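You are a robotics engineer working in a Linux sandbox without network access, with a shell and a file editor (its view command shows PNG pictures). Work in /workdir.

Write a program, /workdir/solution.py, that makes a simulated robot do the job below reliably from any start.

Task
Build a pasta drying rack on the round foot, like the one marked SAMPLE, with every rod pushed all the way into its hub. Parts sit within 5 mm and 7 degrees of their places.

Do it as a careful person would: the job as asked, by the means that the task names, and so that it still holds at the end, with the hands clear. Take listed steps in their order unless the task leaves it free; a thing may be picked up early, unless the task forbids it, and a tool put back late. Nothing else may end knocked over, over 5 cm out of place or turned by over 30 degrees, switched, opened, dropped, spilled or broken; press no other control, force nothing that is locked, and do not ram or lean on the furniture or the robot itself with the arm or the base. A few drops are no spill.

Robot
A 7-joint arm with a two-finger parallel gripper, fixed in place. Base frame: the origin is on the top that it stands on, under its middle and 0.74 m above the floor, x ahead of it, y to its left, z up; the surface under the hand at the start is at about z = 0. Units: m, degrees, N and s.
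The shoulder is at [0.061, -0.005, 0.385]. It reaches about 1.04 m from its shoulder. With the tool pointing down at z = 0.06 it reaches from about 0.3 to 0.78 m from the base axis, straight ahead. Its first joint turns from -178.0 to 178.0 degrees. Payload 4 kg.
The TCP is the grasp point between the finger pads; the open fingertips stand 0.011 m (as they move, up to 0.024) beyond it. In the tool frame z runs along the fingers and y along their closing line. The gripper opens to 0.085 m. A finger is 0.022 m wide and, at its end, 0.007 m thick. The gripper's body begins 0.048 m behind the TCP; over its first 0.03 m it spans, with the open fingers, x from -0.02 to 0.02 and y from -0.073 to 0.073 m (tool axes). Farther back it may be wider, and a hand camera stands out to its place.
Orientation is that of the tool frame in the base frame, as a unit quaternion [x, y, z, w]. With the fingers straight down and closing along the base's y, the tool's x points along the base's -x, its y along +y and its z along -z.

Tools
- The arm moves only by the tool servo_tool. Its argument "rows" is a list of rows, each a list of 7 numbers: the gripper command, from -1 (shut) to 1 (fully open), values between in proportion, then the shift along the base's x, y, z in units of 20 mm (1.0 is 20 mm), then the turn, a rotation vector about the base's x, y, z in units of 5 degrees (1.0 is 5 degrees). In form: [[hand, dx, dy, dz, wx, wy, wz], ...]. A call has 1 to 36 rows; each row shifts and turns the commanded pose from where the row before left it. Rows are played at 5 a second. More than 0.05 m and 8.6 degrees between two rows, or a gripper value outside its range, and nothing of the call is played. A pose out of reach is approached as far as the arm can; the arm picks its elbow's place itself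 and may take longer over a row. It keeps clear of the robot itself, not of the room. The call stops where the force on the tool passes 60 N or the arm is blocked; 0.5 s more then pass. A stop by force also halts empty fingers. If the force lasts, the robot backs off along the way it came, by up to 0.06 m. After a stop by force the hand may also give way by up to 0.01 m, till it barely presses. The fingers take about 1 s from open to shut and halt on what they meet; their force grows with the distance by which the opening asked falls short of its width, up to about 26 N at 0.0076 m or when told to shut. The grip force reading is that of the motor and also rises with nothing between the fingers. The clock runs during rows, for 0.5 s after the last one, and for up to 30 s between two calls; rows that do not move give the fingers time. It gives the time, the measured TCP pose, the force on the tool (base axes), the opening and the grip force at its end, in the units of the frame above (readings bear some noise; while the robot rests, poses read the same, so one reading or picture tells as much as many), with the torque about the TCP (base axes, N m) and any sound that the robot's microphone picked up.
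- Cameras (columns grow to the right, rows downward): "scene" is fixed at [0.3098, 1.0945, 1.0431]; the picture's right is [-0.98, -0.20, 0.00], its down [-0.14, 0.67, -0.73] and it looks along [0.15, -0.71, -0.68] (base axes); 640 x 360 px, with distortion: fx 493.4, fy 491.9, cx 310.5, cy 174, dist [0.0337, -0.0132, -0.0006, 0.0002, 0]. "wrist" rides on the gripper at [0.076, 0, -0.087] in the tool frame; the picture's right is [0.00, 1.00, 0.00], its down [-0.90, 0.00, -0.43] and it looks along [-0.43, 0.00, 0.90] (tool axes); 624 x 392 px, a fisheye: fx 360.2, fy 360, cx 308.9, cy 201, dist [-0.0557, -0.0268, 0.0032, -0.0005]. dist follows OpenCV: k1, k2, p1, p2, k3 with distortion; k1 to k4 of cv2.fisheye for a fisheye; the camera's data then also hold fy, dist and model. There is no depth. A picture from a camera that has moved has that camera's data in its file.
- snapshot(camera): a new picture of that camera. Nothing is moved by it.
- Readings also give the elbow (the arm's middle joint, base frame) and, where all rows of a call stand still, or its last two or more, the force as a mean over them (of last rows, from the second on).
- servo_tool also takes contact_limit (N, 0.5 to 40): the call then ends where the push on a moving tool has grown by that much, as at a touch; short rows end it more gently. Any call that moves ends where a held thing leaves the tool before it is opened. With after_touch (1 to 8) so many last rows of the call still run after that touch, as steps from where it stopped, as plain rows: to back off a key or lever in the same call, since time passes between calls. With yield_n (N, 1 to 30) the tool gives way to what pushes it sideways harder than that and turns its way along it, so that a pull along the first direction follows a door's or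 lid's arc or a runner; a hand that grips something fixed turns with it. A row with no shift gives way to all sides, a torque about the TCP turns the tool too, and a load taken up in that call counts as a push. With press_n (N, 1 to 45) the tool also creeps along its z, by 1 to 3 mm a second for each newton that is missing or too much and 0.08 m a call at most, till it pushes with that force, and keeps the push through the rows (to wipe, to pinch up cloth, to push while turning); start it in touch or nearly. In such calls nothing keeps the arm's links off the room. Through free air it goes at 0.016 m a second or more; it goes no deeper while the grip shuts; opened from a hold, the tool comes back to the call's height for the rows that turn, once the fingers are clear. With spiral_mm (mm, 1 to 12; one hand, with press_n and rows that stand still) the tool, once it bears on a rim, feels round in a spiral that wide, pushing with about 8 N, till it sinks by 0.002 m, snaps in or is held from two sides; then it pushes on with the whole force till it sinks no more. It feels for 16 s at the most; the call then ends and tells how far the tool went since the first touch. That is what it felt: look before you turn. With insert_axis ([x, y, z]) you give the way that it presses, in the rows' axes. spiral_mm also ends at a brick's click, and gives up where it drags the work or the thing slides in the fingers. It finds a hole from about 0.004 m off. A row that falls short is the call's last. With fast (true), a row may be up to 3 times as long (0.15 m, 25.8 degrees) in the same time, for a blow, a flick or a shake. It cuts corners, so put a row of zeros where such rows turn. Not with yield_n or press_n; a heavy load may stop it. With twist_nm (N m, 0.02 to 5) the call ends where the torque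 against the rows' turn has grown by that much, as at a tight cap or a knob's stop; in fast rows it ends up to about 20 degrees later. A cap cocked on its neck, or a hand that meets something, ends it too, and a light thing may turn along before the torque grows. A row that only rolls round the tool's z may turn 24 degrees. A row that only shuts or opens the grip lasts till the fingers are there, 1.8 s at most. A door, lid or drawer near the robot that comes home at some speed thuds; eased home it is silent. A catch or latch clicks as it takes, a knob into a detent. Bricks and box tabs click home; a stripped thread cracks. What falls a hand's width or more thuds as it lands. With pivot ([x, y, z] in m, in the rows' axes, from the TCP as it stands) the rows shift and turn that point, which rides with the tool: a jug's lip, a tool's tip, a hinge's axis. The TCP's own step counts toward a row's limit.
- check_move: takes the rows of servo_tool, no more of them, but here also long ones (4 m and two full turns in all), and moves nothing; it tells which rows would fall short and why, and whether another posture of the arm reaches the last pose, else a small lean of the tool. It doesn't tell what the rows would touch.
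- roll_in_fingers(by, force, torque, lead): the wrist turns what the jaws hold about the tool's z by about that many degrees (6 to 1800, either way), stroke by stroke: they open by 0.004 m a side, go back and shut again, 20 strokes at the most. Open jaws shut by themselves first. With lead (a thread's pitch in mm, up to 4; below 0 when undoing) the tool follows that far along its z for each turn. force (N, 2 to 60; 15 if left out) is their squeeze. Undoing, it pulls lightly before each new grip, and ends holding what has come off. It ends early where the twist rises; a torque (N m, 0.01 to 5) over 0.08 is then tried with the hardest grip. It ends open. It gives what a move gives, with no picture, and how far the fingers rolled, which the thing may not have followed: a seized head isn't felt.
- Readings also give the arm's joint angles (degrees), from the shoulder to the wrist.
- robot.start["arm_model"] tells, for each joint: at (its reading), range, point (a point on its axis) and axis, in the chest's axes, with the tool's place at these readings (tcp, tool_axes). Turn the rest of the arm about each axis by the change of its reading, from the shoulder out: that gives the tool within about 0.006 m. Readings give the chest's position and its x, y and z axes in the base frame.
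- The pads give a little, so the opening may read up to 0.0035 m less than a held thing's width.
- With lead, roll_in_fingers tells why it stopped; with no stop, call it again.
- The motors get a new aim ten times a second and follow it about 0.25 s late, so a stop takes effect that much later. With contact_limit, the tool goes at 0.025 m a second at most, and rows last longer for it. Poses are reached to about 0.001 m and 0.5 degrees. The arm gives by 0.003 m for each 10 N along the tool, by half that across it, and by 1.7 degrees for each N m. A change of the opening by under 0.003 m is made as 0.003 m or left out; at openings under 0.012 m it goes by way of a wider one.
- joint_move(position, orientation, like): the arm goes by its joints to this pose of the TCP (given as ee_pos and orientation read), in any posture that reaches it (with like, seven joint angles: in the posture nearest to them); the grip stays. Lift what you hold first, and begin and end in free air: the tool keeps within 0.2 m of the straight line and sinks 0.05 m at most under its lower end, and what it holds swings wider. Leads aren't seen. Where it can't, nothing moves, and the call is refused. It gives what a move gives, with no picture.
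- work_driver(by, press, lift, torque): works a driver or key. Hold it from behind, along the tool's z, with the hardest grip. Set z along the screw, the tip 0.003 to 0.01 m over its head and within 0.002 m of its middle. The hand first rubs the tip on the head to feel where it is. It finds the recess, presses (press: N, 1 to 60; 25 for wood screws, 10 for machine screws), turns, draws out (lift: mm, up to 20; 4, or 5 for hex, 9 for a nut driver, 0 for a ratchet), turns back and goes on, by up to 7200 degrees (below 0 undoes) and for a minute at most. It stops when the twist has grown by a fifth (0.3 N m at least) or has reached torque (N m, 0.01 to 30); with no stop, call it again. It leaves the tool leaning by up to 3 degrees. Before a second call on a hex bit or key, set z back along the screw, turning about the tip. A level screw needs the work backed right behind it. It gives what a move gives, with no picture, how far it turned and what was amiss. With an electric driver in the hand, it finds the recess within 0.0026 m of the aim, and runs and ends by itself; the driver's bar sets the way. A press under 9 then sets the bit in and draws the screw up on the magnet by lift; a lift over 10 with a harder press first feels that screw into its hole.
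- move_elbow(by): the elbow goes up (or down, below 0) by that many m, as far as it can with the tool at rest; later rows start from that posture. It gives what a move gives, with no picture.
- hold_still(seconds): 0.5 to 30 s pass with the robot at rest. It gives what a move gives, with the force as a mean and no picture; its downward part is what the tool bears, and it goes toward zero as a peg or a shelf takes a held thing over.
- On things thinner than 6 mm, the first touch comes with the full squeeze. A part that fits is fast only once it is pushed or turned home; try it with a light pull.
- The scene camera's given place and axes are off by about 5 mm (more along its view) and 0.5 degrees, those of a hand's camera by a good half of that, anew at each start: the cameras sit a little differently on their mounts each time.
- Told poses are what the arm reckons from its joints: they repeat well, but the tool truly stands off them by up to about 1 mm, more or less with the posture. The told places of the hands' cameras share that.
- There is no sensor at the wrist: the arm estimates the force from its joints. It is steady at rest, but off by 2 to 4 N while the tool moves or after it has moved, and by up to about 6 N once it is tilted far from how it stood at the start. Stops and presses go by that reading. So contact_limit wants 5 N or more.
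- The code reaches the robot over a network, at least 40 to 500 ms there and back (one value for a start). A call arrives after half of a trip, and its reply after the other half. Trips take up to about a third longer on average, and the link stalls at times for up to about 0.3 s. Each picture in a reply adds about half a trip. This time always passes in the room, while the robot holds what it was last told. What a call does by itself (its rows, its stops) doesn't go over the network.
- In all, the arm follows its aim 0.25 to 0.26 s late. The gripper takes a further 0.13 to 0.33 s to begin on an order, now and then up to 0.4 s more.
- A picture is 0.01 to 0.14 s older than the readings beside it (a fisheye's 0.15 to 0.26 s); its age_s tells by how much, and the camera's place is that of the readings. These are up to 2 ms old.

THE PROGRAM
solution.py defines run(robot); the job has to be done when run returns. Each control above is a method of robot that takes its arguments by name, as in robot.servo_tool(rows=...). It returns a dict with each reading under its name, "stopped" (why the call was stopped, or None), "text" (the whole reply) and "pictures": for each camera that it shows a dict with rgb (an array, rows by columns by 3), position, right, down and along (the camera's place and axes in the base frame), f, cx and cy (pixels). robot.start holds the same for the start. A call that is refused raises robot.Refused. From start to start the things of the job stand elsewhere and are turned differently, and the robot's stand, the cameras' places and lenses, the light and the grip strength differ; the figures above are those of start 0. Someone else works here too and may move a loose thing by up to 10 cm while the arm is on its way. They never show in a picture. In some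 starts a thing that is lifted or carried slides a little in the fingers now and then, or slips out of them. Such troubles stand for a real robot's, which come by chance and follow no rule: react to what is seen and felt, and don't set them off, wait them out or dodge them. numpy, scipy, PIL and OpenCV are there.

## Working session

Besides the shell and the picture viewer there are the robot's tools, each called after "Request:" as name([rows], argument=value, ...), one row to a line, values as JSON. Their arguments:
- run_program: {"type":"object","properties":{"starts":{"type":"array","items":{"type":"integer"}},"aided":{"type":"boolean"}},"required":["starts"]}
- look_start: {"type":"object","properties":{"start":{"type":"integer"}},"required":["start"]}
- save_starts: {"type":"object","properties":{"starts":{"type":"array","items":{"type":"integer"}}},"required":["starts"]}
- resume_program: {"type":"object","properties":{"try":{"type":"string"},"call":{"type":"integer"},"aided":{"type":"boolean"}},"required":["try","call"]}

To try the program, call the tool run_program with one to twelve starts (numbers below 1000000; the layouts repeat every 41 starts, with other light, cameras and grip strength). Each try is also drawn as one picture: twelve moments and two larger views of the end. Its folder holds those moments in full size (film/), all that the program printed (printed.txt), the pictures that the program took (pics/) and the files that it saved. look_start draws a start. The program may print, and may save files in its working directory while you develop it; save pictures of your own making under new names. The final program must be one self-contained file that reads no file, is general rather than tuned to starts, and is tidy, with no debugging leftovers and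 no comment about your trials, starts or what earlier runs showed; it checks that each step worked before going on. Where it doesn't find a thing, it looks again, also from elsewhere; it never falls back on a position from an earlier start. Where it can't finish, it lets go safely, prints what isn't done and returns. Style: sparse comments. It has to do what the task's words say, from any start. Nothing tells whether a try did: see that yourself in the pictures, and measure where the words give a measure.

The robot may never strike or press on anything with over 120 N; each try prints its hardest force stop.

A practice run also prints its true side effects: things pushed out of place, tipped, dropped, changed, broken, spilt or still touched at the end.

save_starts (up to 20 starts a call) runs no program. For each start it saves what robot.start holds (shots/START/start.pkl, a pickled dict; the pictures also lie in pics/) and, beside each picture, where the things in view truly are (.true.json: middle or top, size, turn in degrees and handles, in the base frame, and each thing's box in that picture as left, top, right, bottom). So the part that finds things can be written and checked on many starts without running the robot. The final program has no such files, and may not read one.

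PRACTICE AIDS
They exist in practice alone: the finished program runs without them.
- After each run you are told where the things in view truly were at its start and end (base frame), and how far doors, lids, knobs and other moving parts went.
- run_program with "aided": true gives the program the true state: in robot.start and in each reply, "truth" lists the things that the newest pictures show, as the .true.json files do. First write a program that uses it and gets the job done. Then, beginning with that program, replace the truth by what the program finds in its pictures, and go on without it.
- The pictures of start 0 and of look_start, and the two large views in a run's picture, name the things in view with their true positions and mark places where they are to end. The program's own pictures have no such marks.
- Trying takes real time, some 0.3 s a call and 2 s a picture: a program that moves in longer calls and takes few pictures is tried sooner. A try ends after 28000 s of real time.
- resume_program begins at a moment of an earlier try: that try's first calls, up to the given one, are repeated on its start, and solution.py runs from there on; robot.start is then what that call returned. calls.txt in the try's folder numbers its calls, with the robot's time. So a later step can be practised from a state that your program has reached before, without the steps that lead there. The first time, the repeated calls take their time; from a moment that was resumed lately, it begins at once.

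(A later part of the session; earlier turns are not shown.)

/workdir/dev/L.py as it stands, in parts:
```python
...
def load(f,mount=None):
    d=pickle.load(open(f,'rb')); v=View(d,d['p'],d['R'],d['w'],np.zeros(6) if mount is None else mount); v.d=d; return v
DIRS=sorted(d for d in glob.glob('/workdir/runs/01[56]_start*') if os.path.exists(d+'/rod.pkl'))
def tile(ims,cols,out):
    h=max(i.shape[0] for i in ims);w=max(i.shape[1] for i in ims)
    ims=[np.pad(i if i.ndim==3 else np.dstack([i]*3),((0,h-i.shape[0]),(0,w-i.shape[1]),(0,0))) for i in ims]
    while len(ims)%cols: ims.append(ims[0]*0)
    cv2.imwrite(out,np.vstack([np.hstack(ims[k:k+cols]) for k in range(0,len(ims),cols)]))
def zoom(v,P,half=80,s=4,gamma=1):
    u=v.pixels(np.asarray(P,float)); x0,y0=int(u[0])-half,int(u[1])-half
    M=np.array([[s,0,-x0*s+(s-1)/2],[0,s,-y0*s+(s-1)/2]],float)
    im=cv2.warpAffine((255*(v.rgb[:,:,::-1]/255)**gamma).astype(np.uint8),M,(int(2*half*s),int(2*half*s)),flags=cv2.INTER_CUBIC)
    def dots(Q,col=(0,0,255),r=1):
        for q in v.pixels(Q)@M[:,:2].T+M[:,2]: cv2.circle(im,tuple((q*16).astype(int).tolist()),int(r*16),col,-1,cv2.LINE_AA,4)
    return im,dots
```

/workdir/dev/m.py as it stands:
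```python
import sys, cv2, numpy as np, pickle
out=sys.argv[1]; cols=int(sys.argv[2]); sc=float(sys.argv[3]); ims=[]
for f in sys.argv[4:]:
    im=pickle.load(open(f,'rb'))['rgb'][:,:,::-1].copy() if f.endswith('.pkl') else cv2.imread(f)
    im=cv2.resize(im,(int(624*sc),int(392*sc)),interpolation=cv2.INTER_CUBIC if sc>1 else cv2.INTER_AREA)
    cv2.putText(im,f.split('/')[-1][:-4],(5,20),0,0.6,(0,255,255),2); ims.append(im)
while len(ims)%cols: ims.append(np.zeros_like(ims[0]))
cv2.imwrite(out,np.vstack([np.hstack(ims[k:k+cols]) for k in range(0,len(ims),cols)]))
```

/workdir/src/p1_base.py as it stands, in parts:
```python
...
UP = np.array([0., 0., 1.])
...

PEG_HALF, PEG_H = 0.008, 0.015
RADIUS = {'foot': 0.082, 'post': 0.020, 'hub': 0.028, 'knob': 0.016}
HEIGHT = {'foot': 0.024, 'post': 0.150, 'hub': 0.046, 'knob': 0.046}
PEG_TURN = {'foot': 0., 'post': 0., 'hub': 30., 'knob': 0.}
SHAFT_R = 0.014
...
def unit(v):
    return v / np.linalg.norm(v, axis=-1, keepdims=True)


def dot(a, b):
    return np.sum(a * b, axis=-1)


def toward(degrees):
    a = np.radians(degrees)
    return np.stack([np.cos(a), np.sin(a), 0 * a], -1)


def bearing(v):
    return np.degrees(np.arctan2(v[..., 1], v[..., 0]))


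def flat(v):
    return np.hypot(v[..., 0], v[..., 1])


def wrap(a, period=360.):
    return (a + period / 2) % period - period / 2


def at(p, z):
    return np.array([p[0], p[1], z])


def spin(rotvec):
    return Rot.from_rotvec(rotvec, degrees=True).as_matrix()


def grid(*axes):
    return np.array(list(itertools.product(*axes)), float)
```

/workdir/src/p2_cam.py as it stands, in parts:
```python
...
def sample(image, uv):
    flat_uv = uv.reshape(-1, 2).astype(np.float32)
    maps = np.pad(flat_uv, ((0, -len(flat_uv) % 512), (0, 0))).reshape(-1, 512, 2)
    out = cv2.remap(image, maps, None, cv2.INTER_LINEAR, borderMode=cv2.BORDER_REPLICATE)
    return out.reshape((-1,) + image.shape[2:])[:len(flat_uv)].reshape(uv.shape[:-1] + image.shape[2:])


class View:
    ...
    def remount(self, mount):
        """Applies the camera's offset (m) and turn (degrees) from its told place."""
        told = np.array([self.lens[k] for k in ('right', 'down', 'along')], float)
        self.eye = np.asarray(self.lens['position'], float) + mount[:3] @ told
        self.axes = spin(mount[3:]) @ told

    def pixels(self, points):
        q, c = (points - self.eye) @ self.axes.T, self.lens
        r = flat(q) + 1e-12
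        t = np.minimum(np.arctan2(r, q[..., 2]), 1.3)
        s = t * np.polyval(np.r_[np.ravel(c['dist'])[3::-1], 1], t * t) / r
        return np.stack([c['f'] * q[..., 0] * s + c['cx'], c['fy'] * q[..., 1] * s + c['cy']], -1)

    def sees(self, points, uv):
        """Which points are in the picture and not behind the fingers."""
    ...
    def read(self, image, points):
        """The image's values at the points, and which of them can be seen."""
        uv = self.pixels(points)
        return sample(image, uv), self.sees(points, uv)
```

View /workdir/pics/a.png

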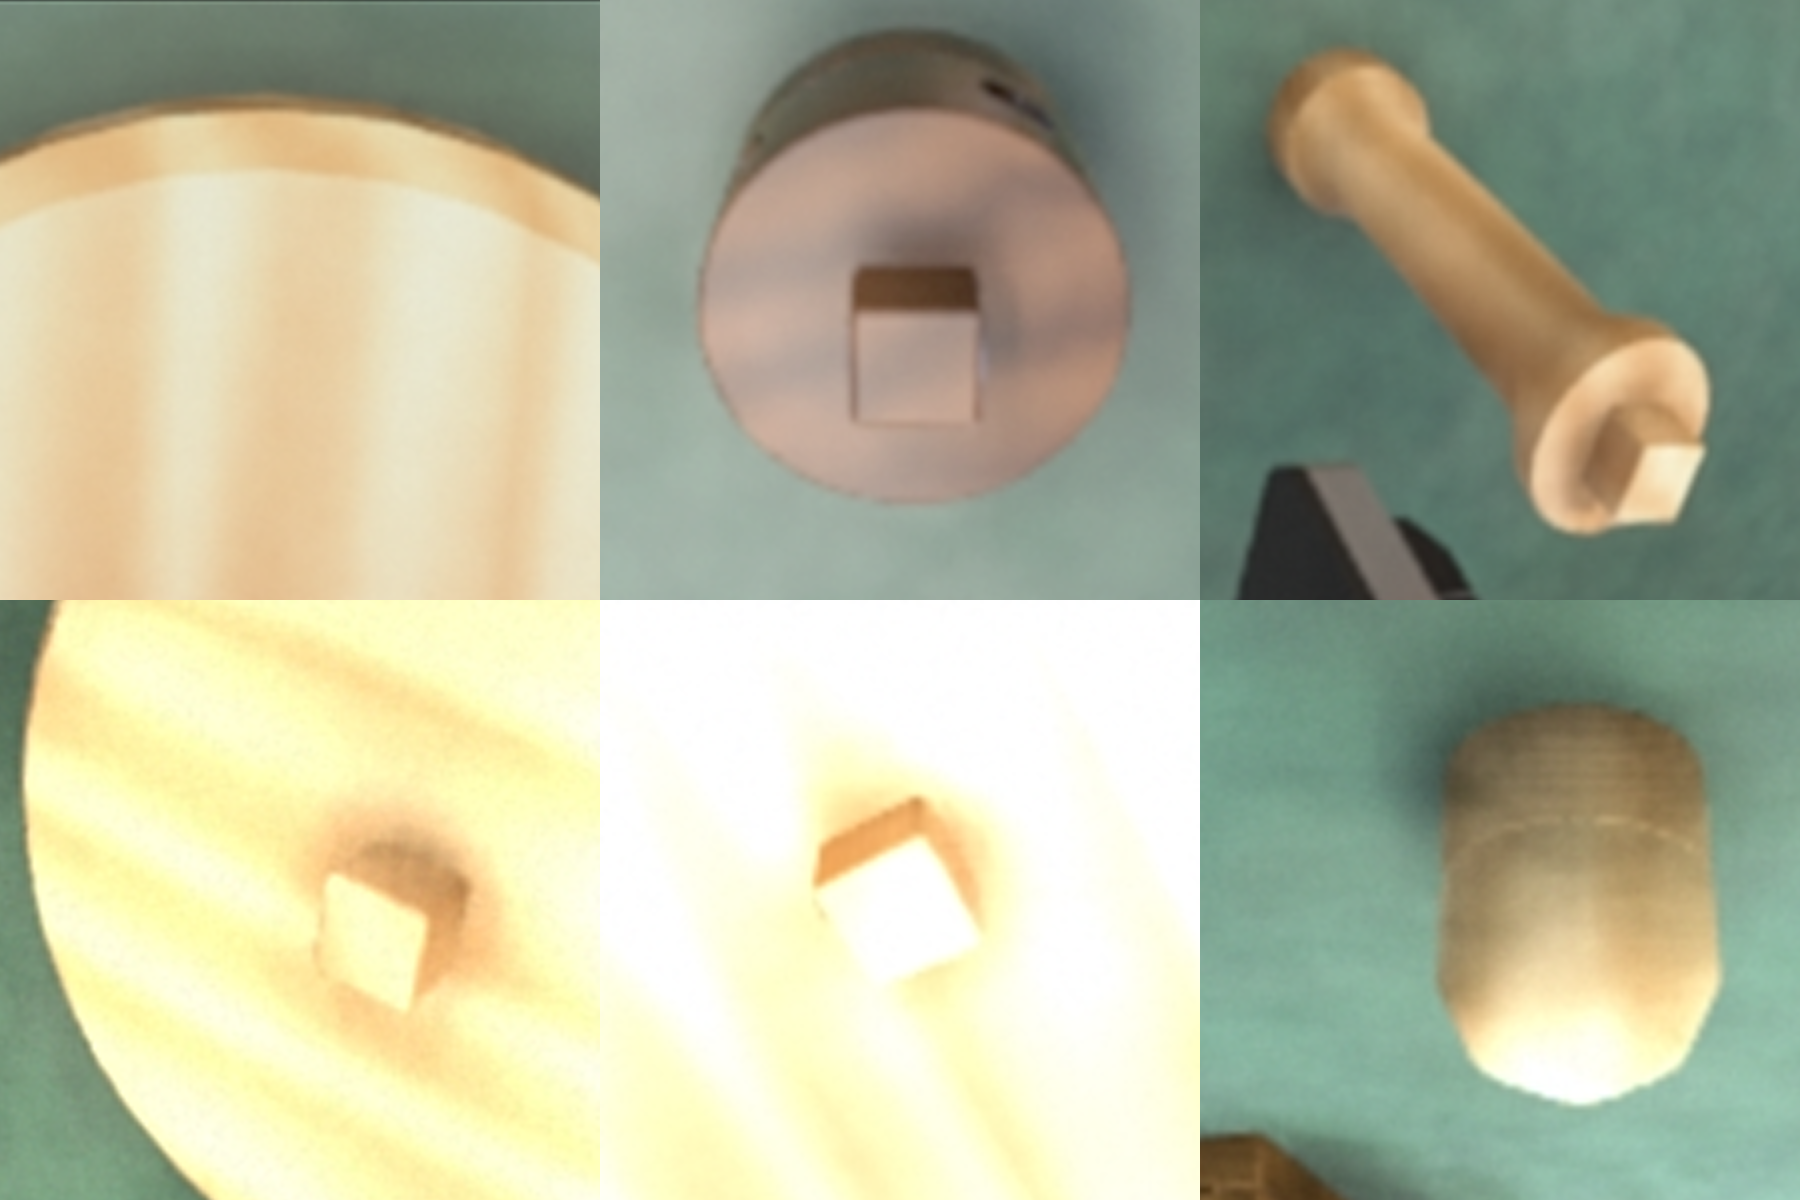

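```bash
cd /workdir; cat > src/p2c_fit.py <<'E'


# ---------------------------------------------------------------- measuring things

def outline(kind, eye):
    """Points and tangents of the edges that a turned part shows to an eye, in its own frame."""
    r, z = np.array(PROFILE[kind]).T
    normal = unit(np.c_[np.diff(z), -np.diff(r)])
    level = normal[:, 0] * r[:-1] - normal[:, 1] * (eye[2] - z[:-1])
    points, tangents = [], []
    for j in range(1, len(r) - 1):
        out = toward(np.linspace(0, 360, int(24 + 900 * r[j]), endpoint=False))
        below, above = (normal[k, 0] * (out @ eye) > level[k] for k in (j - 1, j))
        keep = (below != above) | (below & (normal[j - 1] @ normal[j] < 0.3))
        points.append(out[keep] * r[j] + z[j] * UP)
        tangents.append(np.cross(UP, out[keep]))
        if abs(level[j]) < normal[j, 0] * flat(eye):
            t = np.linspace(0, 1, int((z[j + 1] - z[j]) / 0.003) + 3)[1:-1, None]
            graze = np.degrees(np.arccos(level[j] / normal[j, 0] / flat(eye)))
            for out in toward(bearing(eye) + np.array([-graze, graze])):
                a, b = out * r[j] + z[j] * UP, out * r[j + 1] + z[j + 1] * UP
                points.append(a + t * (b - a))
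                tangents.append(unit(b - a) + 0 * t)
    points, tangents = np.vstack(points), np.vstack(tangents)
    ray = points[:, None] + unit(eye - points)[:, None] * np.geomspace(0.003, 0.18, 40)[:, None]
    peg = PEG_H * (kind in PEG_TURN)
    solid = np.interp(ray[..., 2], z[1:] + np.arange(len(z) - 1) * 1e-9, r[1:], left=0)
    solid = np.maximum(solid, 0.011 * ((ray[..., 2] > z[-1]) & (ray[..., 2] < z[-1] + peg)))
    keep = np.all(flat(ray) > solid - 0.0004, 1)
    return points[keep], tangents[keep]


def peg_outline(kind, eye):
    base, t = HEIGHT[kind] * UP, np.linspace(-0.75, 0.75, 7)[:, None]
    points, tangents = [], []
    for out in toward(PEG_TURN[kind] + np.arange(4) * 90.):
        side = np.cross(UP, out)
        for z in (PEG_H, 0.)[:1 + int(out @ eye > 0.025)]:
            points.append(base + z * UP + PEG_HALF * (out + t * side))
            tangents.append(side + 0 * t)
        if max(out @ eye, side @ eye) > 0.025:
            points.append(base + PEG_HALF * (out + side) + (1 + t[1::2]) * PEG_H / 2 * UP)
            tangents.append(UP + 0 * t[1::2])
    return np.vstack(points), np.vstack(tangents)


def contrast(view, points, tangents, offsets):
    """Colour change across edges at the given offsets (px), with their pixels and normals."""
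    uv = view.pixels(points)
    along = unit(view.pixels(points + 1e-4 * tangents) - uv + 1e-12)
    normal = along[:, ::-1] * [1, -1]
    spots = uv[:, None] + offsets[:, None] * normal[:, None]
    step = sum(k * sample(view.smooth, spots + (k * 0.6 * normal + j * along)[:, None]) for k in (-1, 1) for j in (-1, 0, 1))
    return np.linalg.norm(step, axis=-1) / 3.6, uv, normal


def peg_turn(kind, views, p, R=np.eye(3)):
    """The turn about its own axis at which a part's peg fits the pictures best."""
    angles, scores = np.arange(0, 90, 2.), []
    for turned in R @ spin(angles[:, None] * UP):
        total = []
        for view in views:
            points, tangents = peg_outline(kind, (view.eye - p) @ turned)
            edge = contrast(view, p + points @ turned.T, tangents @ turned.T, np.array([-0.8, 0, 0.8]))[0]
            total.append(np.sqrt(edge.max(1)).mean())
        scores.append(np.mean(total))
    return angles[np.argmax(scores)]


def fit(kind, views, place, spread, widths=(10, 6, 3, 2, 1.5, 1.5), peg=False):
    """Fits place(x) -> (position, rotation) to the part's edges; x has the given spread about 0.

    Returns x, and for the worst view the share of the edges that lie where they should.
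    """
    spread = np.asarray(spread, float)
    x = np.zeros(len(spread))
    for width in widths:
        offsets = np.arange(-width, width + 0.1, 0.5)
        found, (p, R) = [], place(x)
        for view in views:
            eye = (view.eye - p) @ R
            points, tangents = map(np.vstack, zip(outline(kind, eye), *[peg_outline(kind, eye)] * peg))
            seen = view.sees(p + points @ R.T, view.pixels(p + points @ R.T))
            if seen.sum() < 12:
                return x, 0.
            edge, uv, normal = contrast(view, p + points[seen] @ R.T, tangents[seen] @ R.T, offsets)
            left, middle, right = edge[:, :-2], edge[:, 1:-1], edge[:, 2:]
            peak = offsets[1:-1] + 0.25 * (left - right) / np.minimum(left - 2 * middle + right, -1e-6)
            merit = np.sqrt(middle) * ((middle > left) & (middle >= right)) * np.exp(-(offsets[1:-1] / width) ** 2)
            best = np.arange(len(uv)), merit.argmax(1)
            trust = np.clip((middle[best] - 2.5) / 6, 0, 1) * (merit[best] > 0)
            found.append((points[seen], uv + normal * np.clip(peak[best], -width, width)[:, None], normal, trust))

        def misses(x):
            p, R = place(x)
            return np.concatenate([dot(v.pixels(p + f[0] @ R.T) - f[1], f[2]) for v, f in zip(views, found)])

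        miss, trust = misses(x), np.concatenate([f[3] for f in found])
        slope = np.array([misses(x + d) - miss for d in np.diag(spread * 0.01)]).T * 100
        change = np.zeros(len(x))
        for scale in np.maximum(np.array([0.7, 0.35, 0.2, 0.2]) * width, 0.5):
            weight = trust / (1 + ((miss + slope @ change) / scale) ** 2) ** 2 / scale ** 2 / 6
            change = -np.linalg.solve(slope.T * weight @ slope + np.eye(len(x)), slope.T * weight @ miss + x / spread)
        x = x + change * spread
    good = np.split((np.abs(misses(x)) < 1.2) & (trust > 0.2), np.cumsum([len(f[3]) for f in found])[:-1])
    return x, min(g.mean() for g in good)


def fit_standing(kind, views, p, yaw=None):
    """Position, turn and quality of a part that stands upright near p."""
    def place(x):
        return p + [x[0], x[1], 0], spin(UP * ((yaw or 0.) + x[2]))

    x, quality = fit(kind, views, place, [0.01, 0.01, 5])
    p = place(x)[0]
    if kind in PEG_TURN:
        yaw = peg_turn(kind, views, p) if yaw is None else yaw
        x = fit(kind, views, place, [0.003, 0.003, 5], (2.5, 2, 1.5, 1.5), peg=True)[0]
        p, yaw = place(x)[0], yaw + x[2]
    return p, yaw, quality


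def fit_mount(views, p, yaw):
    """The camera's offset from its told place, from several views of the foot."""
    def place(x):
        for view in views:
            view.remount(x[3:])
        return p + [x[0], x[1], 0], spin(UP * (yaw + x[2]))

    x, quality = fit('foot', views, place, [0.01, 0.01, 5] + [0.003] * 3 + [0.3] * 3, (14, 10, 6, 3, 2, 1.5, 1.5))
    return x[3:], place(x)[0], quality
E
python - <<'E'
s=open('src/p1_base.py').read()
s=s.replace("PEG_TURN = {'foot': 0., 'post': 0., 'hub': 30., 'knob': 0.}","""PEG_TURN = {'foot': 0., 'post': 0., 'hub': 30.}
PROFILE = {
    'foot': [(0, 0), (0.082, 0), (0.082, 0.018), (0.076, 0.024), (0, 0.024)],
    'post': [(0, 0), (0.02, 0), (0.02, 0.018), (0.014, 0.03), (0.014, 0.13), (0.02, 0.14), (0.02, 0.15), (0, 0.15)],
    'hub': [(0, 0), (0.028, 0), (0.028, 0.046), (0, 0.046)],
    'knob': [(0, 0), (0.016, 0), (0.016, 0.032), (0.011, 0.042), (0, 0.046)],
    'rod': [(0, -0.08), (0.006, -0.08), (0.006, 0.08), (0, 0.08)]}""")
open('src/p1_base.py','w').write(s)
E
cat > dev/t4.py <<'E'
exec(open('dev/L.py').read())
M={}
for d in DIRS:
    V=[load(f'{d}/ft{i}.pkl') for i in range(6) if os.path.exists(f'{d}/ft{i}.pkl')]; T=V[0].d['truth']; t0=time.time()
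    tf=T[0]; p=at(tf['centre'],0)
    if d.endswith('t34'): V=V[2:]; tf=dict(centre=[0.178,0.185,0],yaw=-146)
    if d.endswith('t37'): V=V[2:]; tf=dict(centre=[0.338,0.137,0],yaw=-151)
    p=at(tf['centre'],0)
    m,p1,q=fit_mount(V,p+[0.003,-0.003,0],0); M[d]=m
    p2,yaw,q2=fit_standing('foot',V,p1)
    S=[fit_standing('foot',[v],p1) for v in V]
    print(d.split('_')[-1],(m[:3]*1e3).round(1),m[3:].round(2),'q %.2f'%q,'err',((p2-p)[:2]*1e3).round(1),'yaw %.1f'%wrap(yaw-tf['yaw'],90),'single',np.array([flat(s[0]-p2)*1e3 for s in S]).round(1),np.array([wrap(s[1]-yaw,90) for s in S]).round(1),end=' ')
    v=load(f'{d}/hub.pkl',m); h=min([t for t in T if 'hub' in t['name']],key=lambda t:flat(np.array(t['centre'])-v.p)); hp=at(h['centre'],0)
    a,b,c=fit_standing('hub',[v],hp+[0.002,0.002,0]); print('hub',((a-hp)[:2]*1e3).round(1),'%.1f q %.2f'%(wrap(b-h['yaw'],90),c),'%.1fs'%(time.time()-t0))
pickle.dump(M,open('dev/mounts.pkl','wb'))
E
python dev/t4.py
```

```text
start0 [-0.1 -1.6 -2.4] [-0.09 -0.05 -0.02] q 0.98 err [-0.2  0.3] yaw -1.4 single [0.4 0.3 0.1 0.1 0.1 0.1] [-3.3  0.9 -0.7 -7.8  2.   2.7] hub [0.3 1.2] -1.0 q 0.94 0.5s
start39 [-0.6 -0.3 -2.3] [ 0.19 -0.07 -0.06] q 0.76 err [-1.4  0.1] yaw 0.1 single [0.3 0.1 0.  0.1 0.1 0.2] [ 2.5  0.4  1.9 -1.8  1.3 -1.5] hub [-0.9 -0.3] -2.4 q 0.86 0.6s
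start10 [-1.9 -0.6  2.9] [ 0.   -0.32 -0.22] q 0.91 err [-0.2  0.6] yaw -0.2 single [0.  0.1 0.1 0.2 0.2 0.2] [ 0.2  1.6 -2.2  1.2  0.2 -2.1] hub [0.3 0.3] 0.0 q 0.89 0.5s
start14 [-1.1 -0.6  0.2] [ 0.23 -0.3  -0.21] q 0.91 err [0.3 0.6] yaw -1.9 single [0.4 0.3 0.1 0.2 0.1 0.2] [-7.3 -0.   5.3  4.6 -2.9  0.5] hub [-0.1 -0.1] -2.4 q 0.91 0.5s
start2 [-0.1 -2.3 -0.2] [0.18 0.32 0.16] q 0.94 err [0.1 0.4] yaw -1.6 single [0.2 0.8 0.2 0.4 0.2 0.9] [-2.5 -0.7  1.7  5.2  1.9  1.1] hub [1.1 1.1] 40.1 q 0.15 0.5s
start30 [1.2 0.3 3.4] [0.38 0.07 0.05] q 0.99 err [0.5 0.2] yaw -1.4 single [0.1 0.1 0.1 0.1 0.1 0.1] [-1.3 -0.7 -1.6  1.4  0.3 -3.2] hub [1.2 0.8] 2.7 q 0.30 0.5s
start34 [ 3.1 -1.4  0.5] [ 0.26 -0.2  -0.03] q 0.17 err [-0.7 -0.4] yaw 0.9 single [2.7 0.  0.1 0.6] [ 4.2 -0.3 -3.9 -4.5] hub [ 0.1 -0.1] -0.5 q 0.80 0.4s
start37 [-0.9  0.4  1.7] [ 0.16 -0.23 -0.12] q 0.19 err [-1.1 -0.3] yaw 0.8 single [3.9 0.1 0.  0.1] [-7.5 -4.2 -0.1  1.6] hub [ 0.7 -0.2] 1.9 q 0.96 0.4s
start38 [1.1 2.5 1.6] [ 0.3  -0.26 -0.12] q 0.99 err [ 0.6 -0.1] yaw -0.8 single [0.1 0.  0.  0.2 0.2 0.1] [ -6.4 -11.1  -0.   -2.3  -0.    0.5] hub [0.5 0.6] 1.2 q 0.91 0.5s
start6 [ 0.5 -0.4 -1.1] [-0.08 -0.3  -0.13] q 0.97 err [0.2 0.3] yaw -0.0 single [0.3 0.1 0.1 0.  0.1 0.2] [ 0.5 -0.4 -1.1  0.4 -1.4 -0.5] hub [ 0.4 -0.7] -4.8 q 0.83 0.5s
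start9 [-1.3  0.6 -1.3] [ 0.06 -0.28 -0.15] q 0.96 err [0.3 0.4] yaw -1.3 single [0.2 0.3 0.1 0.1 0.1 0.2] [-2.   3.2  0.9 -0.6 -0.8  1.7] hub [ 0.5 -0. ] 4.4 q 0.93 0.5s
```

```bash
cd /workdir; cat > dev/t5.py <<'E'
exec(open('dev/L.py').read())
M=pickle.load(open('dev/mounts.pkl','rb')); ims=[]
def show(kind,v,p,R,half,s,peg=True,c=None):
    im,dots=zoom(v,p+R[:,2]*HEIGHT.get(kind,0) if c is None else c,half,s,0.8 if kind=='hub' else 1.5); eye=(v.eye-p)@R
    dots(p+outline(kind,eye)[0]@R.T,(0,0,255),1.5)
    if peg: dots(p+peg_outline(kind,eye)[0]@R.T,(255,0,0),1.5)
    return im
if __name__=='__main__':
  for n,name in ((10,'hub'),(6,'hub'),(30,'hub'),(38,'ft2'),(14,'ft3'),(10,'ft3')):
    d=f'/workdir/runs/016_start{n}'; v=load(f'{d}/{name}.pkl',M[d]); kind='hub' if name=='hub' else 'foot'
    h=min([t for t in v.d['truth'] if kind in t['name']],key=lambda t:flat(np.array(t['centre'])-v.p))
    p,y,q=fit_standing(kind,[v],at(h['centre'],0))
    ims.append(show(kind,v,p,spin(UP*h['yaw']),*((75,4) if n==30 else (37.5//1,8))))
  tile(ims,3,'pics/a.png')
E
sed -i 's/x0,y0=int(u\[0\])-half,int(u\[1\])-half/x0,y0=int(u[0]-half),int(u[1]-half)/' dev/L.py; python dev/t5.py
```

```text
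(no output)
```

View /workdir/pics/a.png

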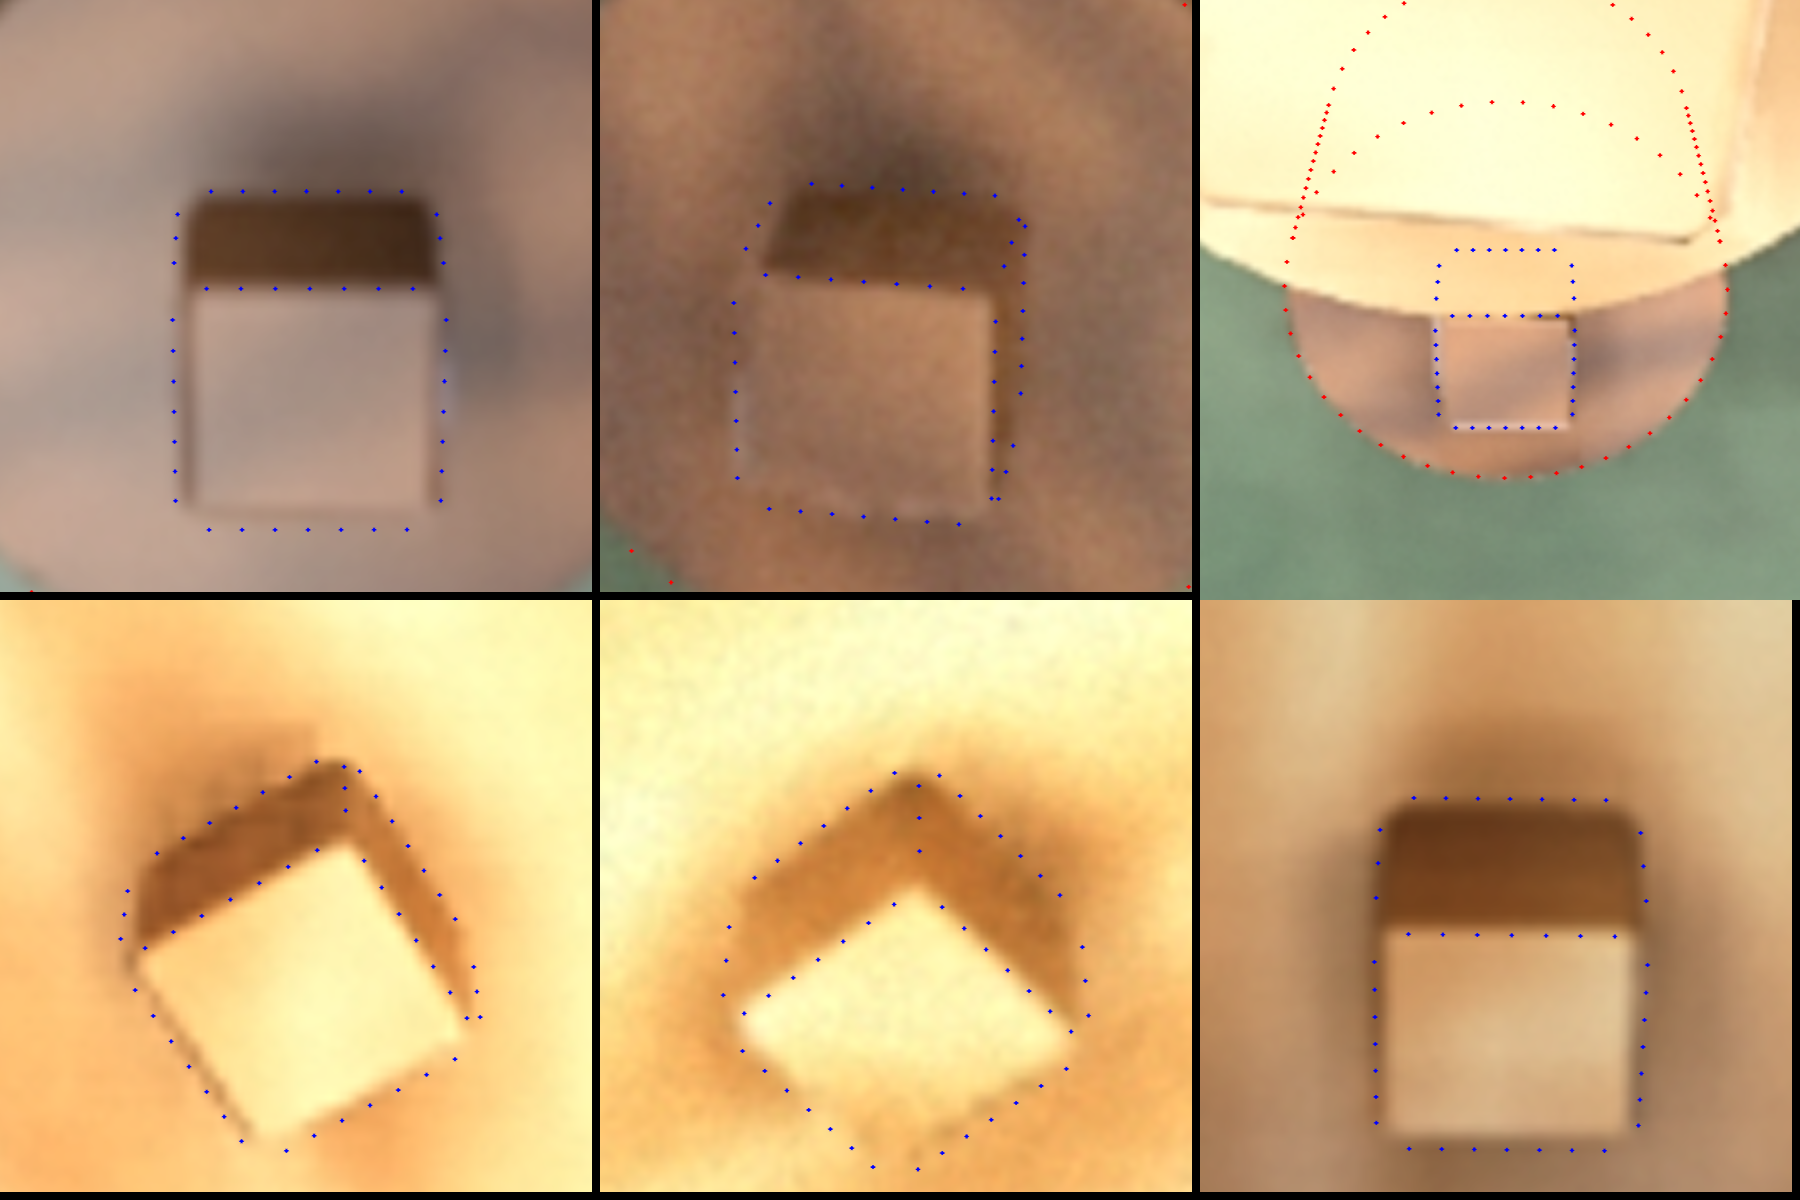

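```bash
cd /workdir; cat > dev/t6.py <<'E'
exec(open('dev/L.py').read())
from scipy.optimize import minimize
M=pickle.load(open('dev/mounts.pkl','rb')); D={'foot':[],'hub':[]}
for d in DIRS:
    if d[-2:] in('34','37'): continue
    V=[load(f'{d}/ft{i}.pkl',M[d]) for i in (2,3,4)]; T=V[0].d['truth']
    for v in V:
        p=fit_standing('foot',[v],at(T[0]['centre'],0))[0]; D['foot'].append((v,p,spin(UP*T[0]['yaw'])))
    v=load(f'{d}/hub.pkl',M[d]); h=min([t for t in T if 'hub' in t['name']],key=lambda t:flat(np.array(t['centre'])-v.p))
    p,y,q=fit_standing('hub',[v],at(h['centre'],0))
    if q>.7: D['hub'].append((v,p,spin(UP*(h['yaw']+30))))
t=np.linspace(-.7,.7,7)[:,None]
def sc(kind,half,z,only):
    s=[]
    for v,p,R in D[kind]:
        for out in toward(np.arange(4)*90.):
            if only and out@((v.eye-p)@R)<0.03: continue
            side=np.cross(UP,out); P=z*UP+half*(out+t*side)
            s.append(np.sqrt(contrast(v,p+P@R.T,(side+0*t)@R.T,np.zeros(1))[0]).mean())
    return np.mean(s)
for k in D:
    H=HEIGHT[k]; g=grid(np.arange(.0066,.0084,.0002),H+np.arange(.012,.0165,.0005)); s=[sc(k,a,b,0) for a,b in g]; print(k,'top',g[np.argmax(s)]-[0,H])
    g=np.arange(.0066,.0088,.0002); s=[sc(k,a,H,1) for a in g]; print('base',g[np.argmax(s)])
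def rim(kind,r,z,near):
    s=[]
    for v,p,R in D[kind]:
        out=toward(bearing(v.eye-p)+(np.linspace(-50,50,15) if near else np.linspace(0,360,40)))
        s.append(np.sqrt(contrast(v,p+out*r+z*UP,np.cross(UP,out),np.zeros(1))[0]).mean())
    return np.mean(s)
for k,rs,zs in (('foot',np.arange(.074,.0785,.0003),np.arange(.021,.027,.0005)),('foot',np.arange(.080,.084,.0003),np.arange(.014,.022,.0005)),('hub',np.arange(.027,.029,.0002),np.arange(.043,.049,.0005))):
    g=grid(rs,zs); s=[rim(k,a,b,0) for a,b in g]; print(k,g[np.argmax(s)])
E
python dev/t6.py; python dev/m.py pics/a.png 4 0.75 runs/007_start3/{post,hub}_?.pkl runs/009_start3/r_{a,c,e,g}.pkl
```

```text
foot top [0.0074 0.0135]
base 0.007799999999999998
hub top [0.0076 0.014 ]
base 0.007799999999999998
foot [0.0758 0.025 ]
foot [0.0821 0.018 ]
hub [0.0278 0.0455]
```

View /workdir/pics/a.png

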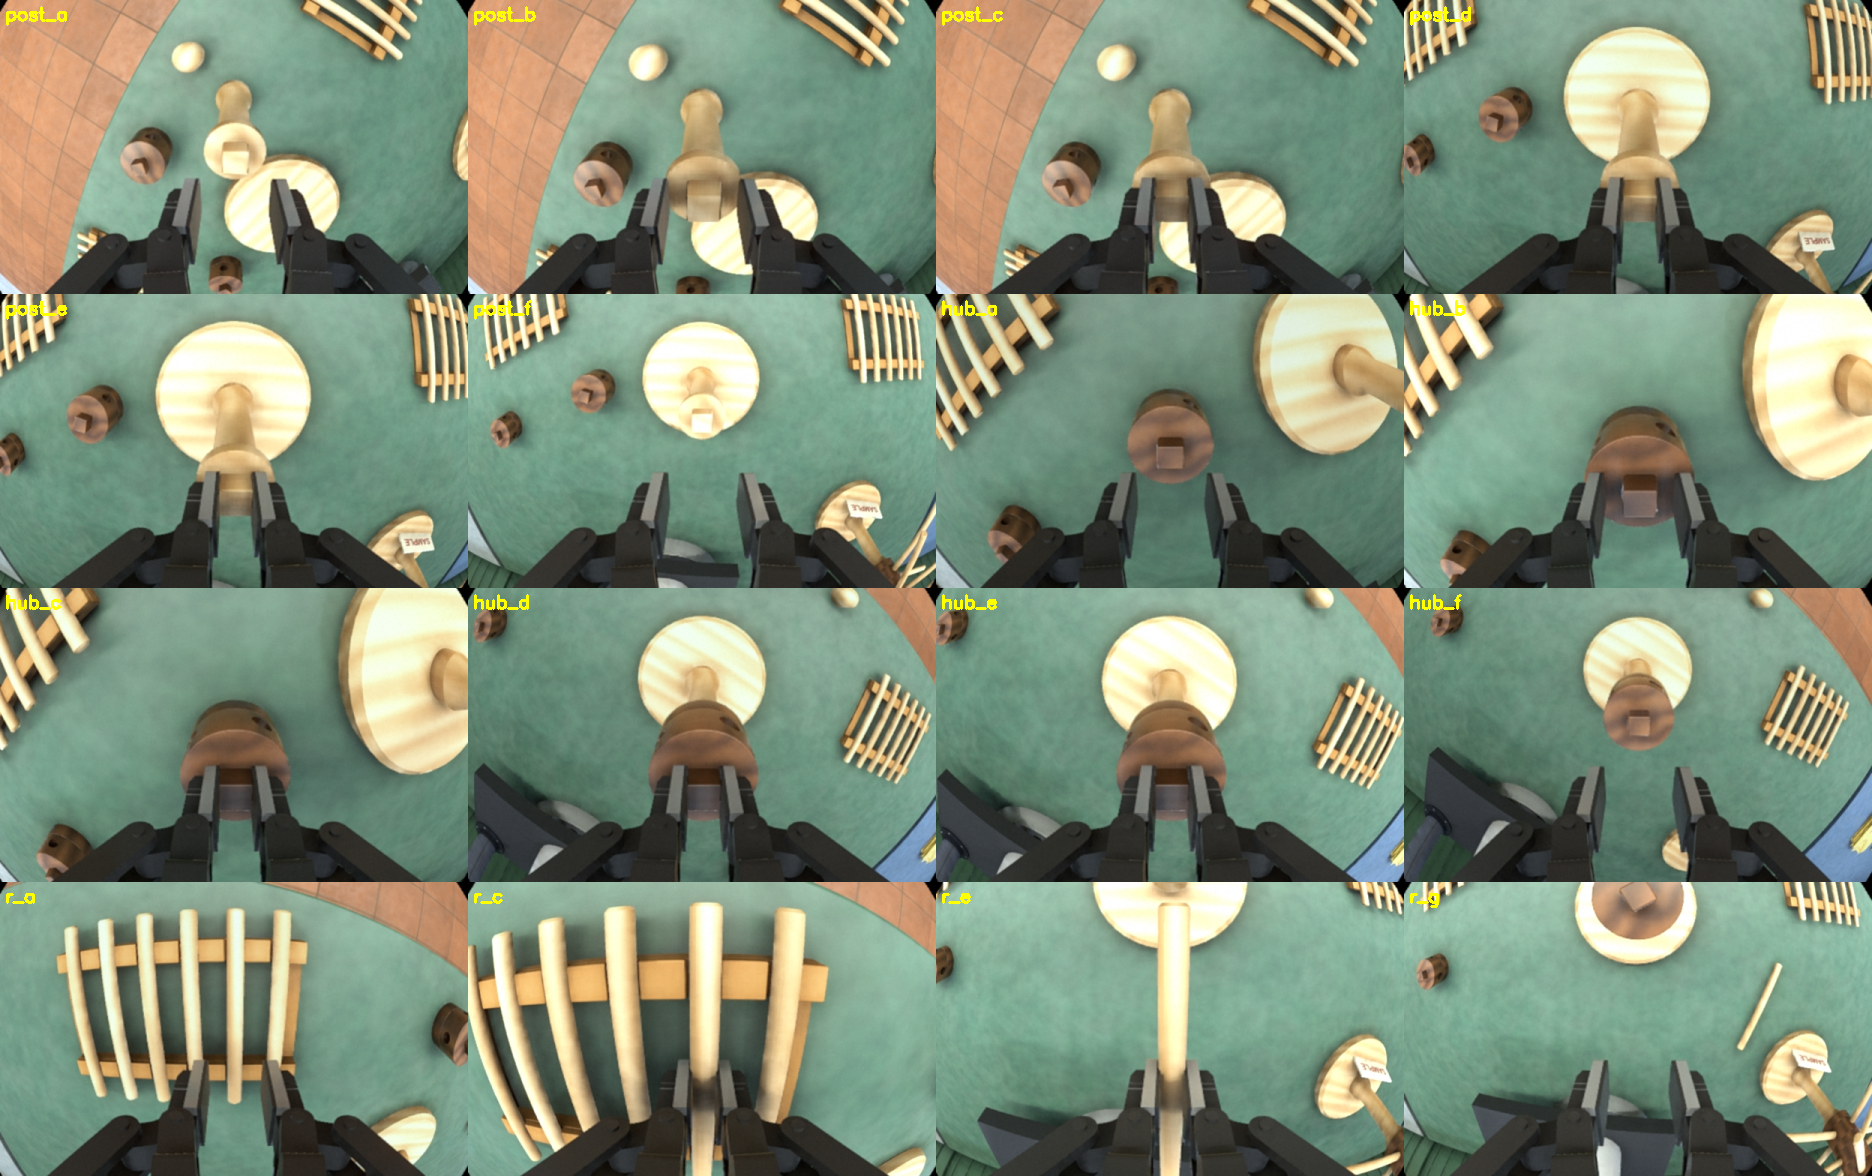

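```bash
cd /workdir; sed -i 's/PEG_HALF, PEG_H = 0.008, 0.015/PEG_HALF, PEG_H = 0.0075, 0.014/; s/(0.076, 0.024), (0, 0.024)/(0.076, 0.0245), (0, 0.0245)/; s/'"'foot'"': 0.024,/'"'foot'"': 0.0245,/' src/p1_base.py; python dev/t4.py; cat > dev/t7.py <<'E'
exec(open('dev/t5.py').read().replace("__main__","x"))
V=[load('runs/007_start3/post_f.pkl'),load('runs/007_start3/hub_f.pkl'),load('runs/004_start3/foot.pkl'),load('runs/007_start3/hub_d.pkl')]+[load(f) for f in glob.glob('runs/005_start3/f*.pkl') if 'fing' not in f]
V=[v for v in V if fit_standing('foot',[v],np.array([.431,-.029,0]))[2]>.5]; print(len(V))
m,p,q=fit_mount(V,np.array([.431,-.029,0]),0); print(m,p,q); M['3']=m; pickle.dump(M,open('dev/mounts.pkl','wb'))
ims=[]
V=[load(f'runs/012_start3/k{i}.pkl',m) for i in (1,2,3,4,5)]
p,_,q=fit_standing('knob',V,np.array([.648,-.102,0])); print(p,q)
for v in V[1:4]: ims.append(show('knob',v,p,np.eye(3),74,4,False,p+UP*.02))
for n,name in ((10,'ft0'),(10,'ft3'),(3,'')):
    d=f'/workdir/runs/016_start{n}'; v=load(f'{d}/{name}.pkl',M[d]) if name else load('runs/007_start3/post_a.pkl',m)
    h=[t for t in v.d['truth'] if 'post' in t['name']][0]
    p,y,q=fit_standing('post',[v],at(h['centre'],0)); print(p-h['centre'],wrap(y-h['yaw'],90),q)
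    ims.append(show('post',v,p,spin(UP*h['yaw']),74,4,True,p+UP*.09))
tile(ims,3,'pics/a.png')
E
python dev/t7.py
```

```text
start0 [-0.1 -1.6 -2.4] [-0.09 -0.05 -0.02] q 0.98 err [-0.1  0.3] yaw -1.1 single [0.3 0.2 0.1 0.1 0.2 0.1] [-3.4 -3.4  1.2 -2.   2.1 -1.5] hub [0.4 1.4] -0.7 q 0.94 0.6s
start39 [-0.7 -0.2 -2.4] [ 0.19 -0.08 -0.05] q 0.79 err [-1.3  0.1] yaw 0.9 single [0.4 0.2 0.1 0.2 0.1 0.3] [ 3.7 -1.7  1.2 -0.7 -0.3 -2.5] hub [-0.9 -0.2] -2.3 q 0.88 0.6s
start10 [-1.9 -0.7  2.9] [ 0.01 -0.32 -0.23] q 0.92 err [-0.2  0.6] yaw -1.3 single [0.  0.1 0.2 0.3 0.2 0.2] [ 1.3  1.6  0.1  1.4  1.4 -0.4] hub [0.5 0.1] -0.9 q 0.88 0.6s
start14 [-1.1 -0.5  0.1] [ 0.23 -0.3  -0.23] q 0.89 err [0.4 0.6] yaw -2.9 single [0.5 0.3 0.1 0.1 0.  0.2] [-5.8  3.8  1.   4.  -1.5 -3.7] hub [-0.  -0.1] 1.0 q 0.90 0.6s
start2 [-0.1 -2.3 -0.2] [0.18 0.32 0.16] q 0.94 err [0.1 0.4] yaw -1.9 single [0.2 0.6 0.2 0.4 0.2 0.9] [-0.3 -2.1  2.7  5.7  1.2  1.5] hub [1.1 0.6] 42.2 q 0.15 0.6s
start30 [1.2 0.3 3.4] [0.38 0.07 0.05] q 0.99 err [0.5 0.2] yaw -1.5 single [0.1 0.1 0.1 0.1 0.  0.1] [-5.  -2.   0.8  0.6  0.2 -2.4] hub [1.2 0.8] 2.3 q 0.30 0.6s
start34 [ 3.  -1.4  0.3] [ 0.29 -0.2  -0.03] q 0.19 err [-0.5 -0.1] yaw -1.0 single [1.1 0.1 0.3 0.4] [ 7.1  0.4  2.5 -4.7] hub [0.1 0. ] 0.2 q 0.83 0.4s
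start37 [-0.8  0.4  1.4] [ 0.17 -0.19 -0.1 ] q 0.18 err [-0.8 -0.3] yaw 0.1 single [3.9 0.2 0.1 0.1] [-3.2 -2.8  0.6  1.2] hub [0.7 0.1] -0.3 q 0.98 0.4s
start38 [1.1 2.5 1.6] [ 0.3  -0.26 -0.12] q 0.99 err [ 0.7 -0.1] yaw -2.4 single [0.1 0.1 0.1 0.2 0.1 0.1] [-2.9 -6.9  0.8  0.   1.9 -0.1] hub [0.7 0.5] -0.4 q 0.91 0.6s
start6 [ 0.5 -0.4 -1.1] [-0.08 -0.3  -0.13] q 0.97 err [0.2 0.3] yaw -0.1 single [0.4 0.  0.1 0.  0.2 0.1] [ 0.8 -0.2 -2.7  0.6  0.8 -0.6] hub [ 0.5 -0.6] -2.7 q 0.83 0.6s
start9 [-1.3  0.6 -1.3] [ 0.06 -0.28 -0.15] q 0.96 err [0.3 0.4] yaw 0.9 single [0.3 0.2 0.1 0.  0.2 0.1] [-5.4  0.4  0.6 -1.2 -1.5  2.7] hub [ 0.6 -0. ] 1.2 q 0.93 0.6s
8
[-0.0022  0.0002 -0.0012  0.0984 -0.108  -0.0784] [ 0.4312 -0.0287  0.    ] 0.5303030303030303Traceback (most recent call last):
  File "/workdir/dev/t7.py", line 7, in <module>
    p,_,q=fit_standing('knob',V,np.array([.648,-.102,0])); print(p,q)
          ~~~~~~~~~~~~^^^^^^^^^^^^^^^^^^^^^^^^^^^^^^^^^^^
  File "/workdir/src/p2c_fit.py", line 114, in fit_standing
    x, quality = fit(kind, views, place, [0.01, 0.01, 5])
                 ~~~^^^^^^^^^^^^^^^^^^^^^^^^^^^^^^^^^^^^^
  File "/workdir/src/p2c_fit.py", line 82, in fit
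    points, tangents = map(np.vstack, zip(outline(kind, eye), *[peg_outline(kind, eye)] * peg))
                                                                ~~~~~~~~~~~^^^^^^^^^^^
  File "/workdir/src/p2c_fit.py", line 36, in peg_outline
    for out in toward(PEG_TURN[kind] + np.arange(4) * 90.):
                      ~~~~~~~~^^^^^^
KeyError: 'knob'
```

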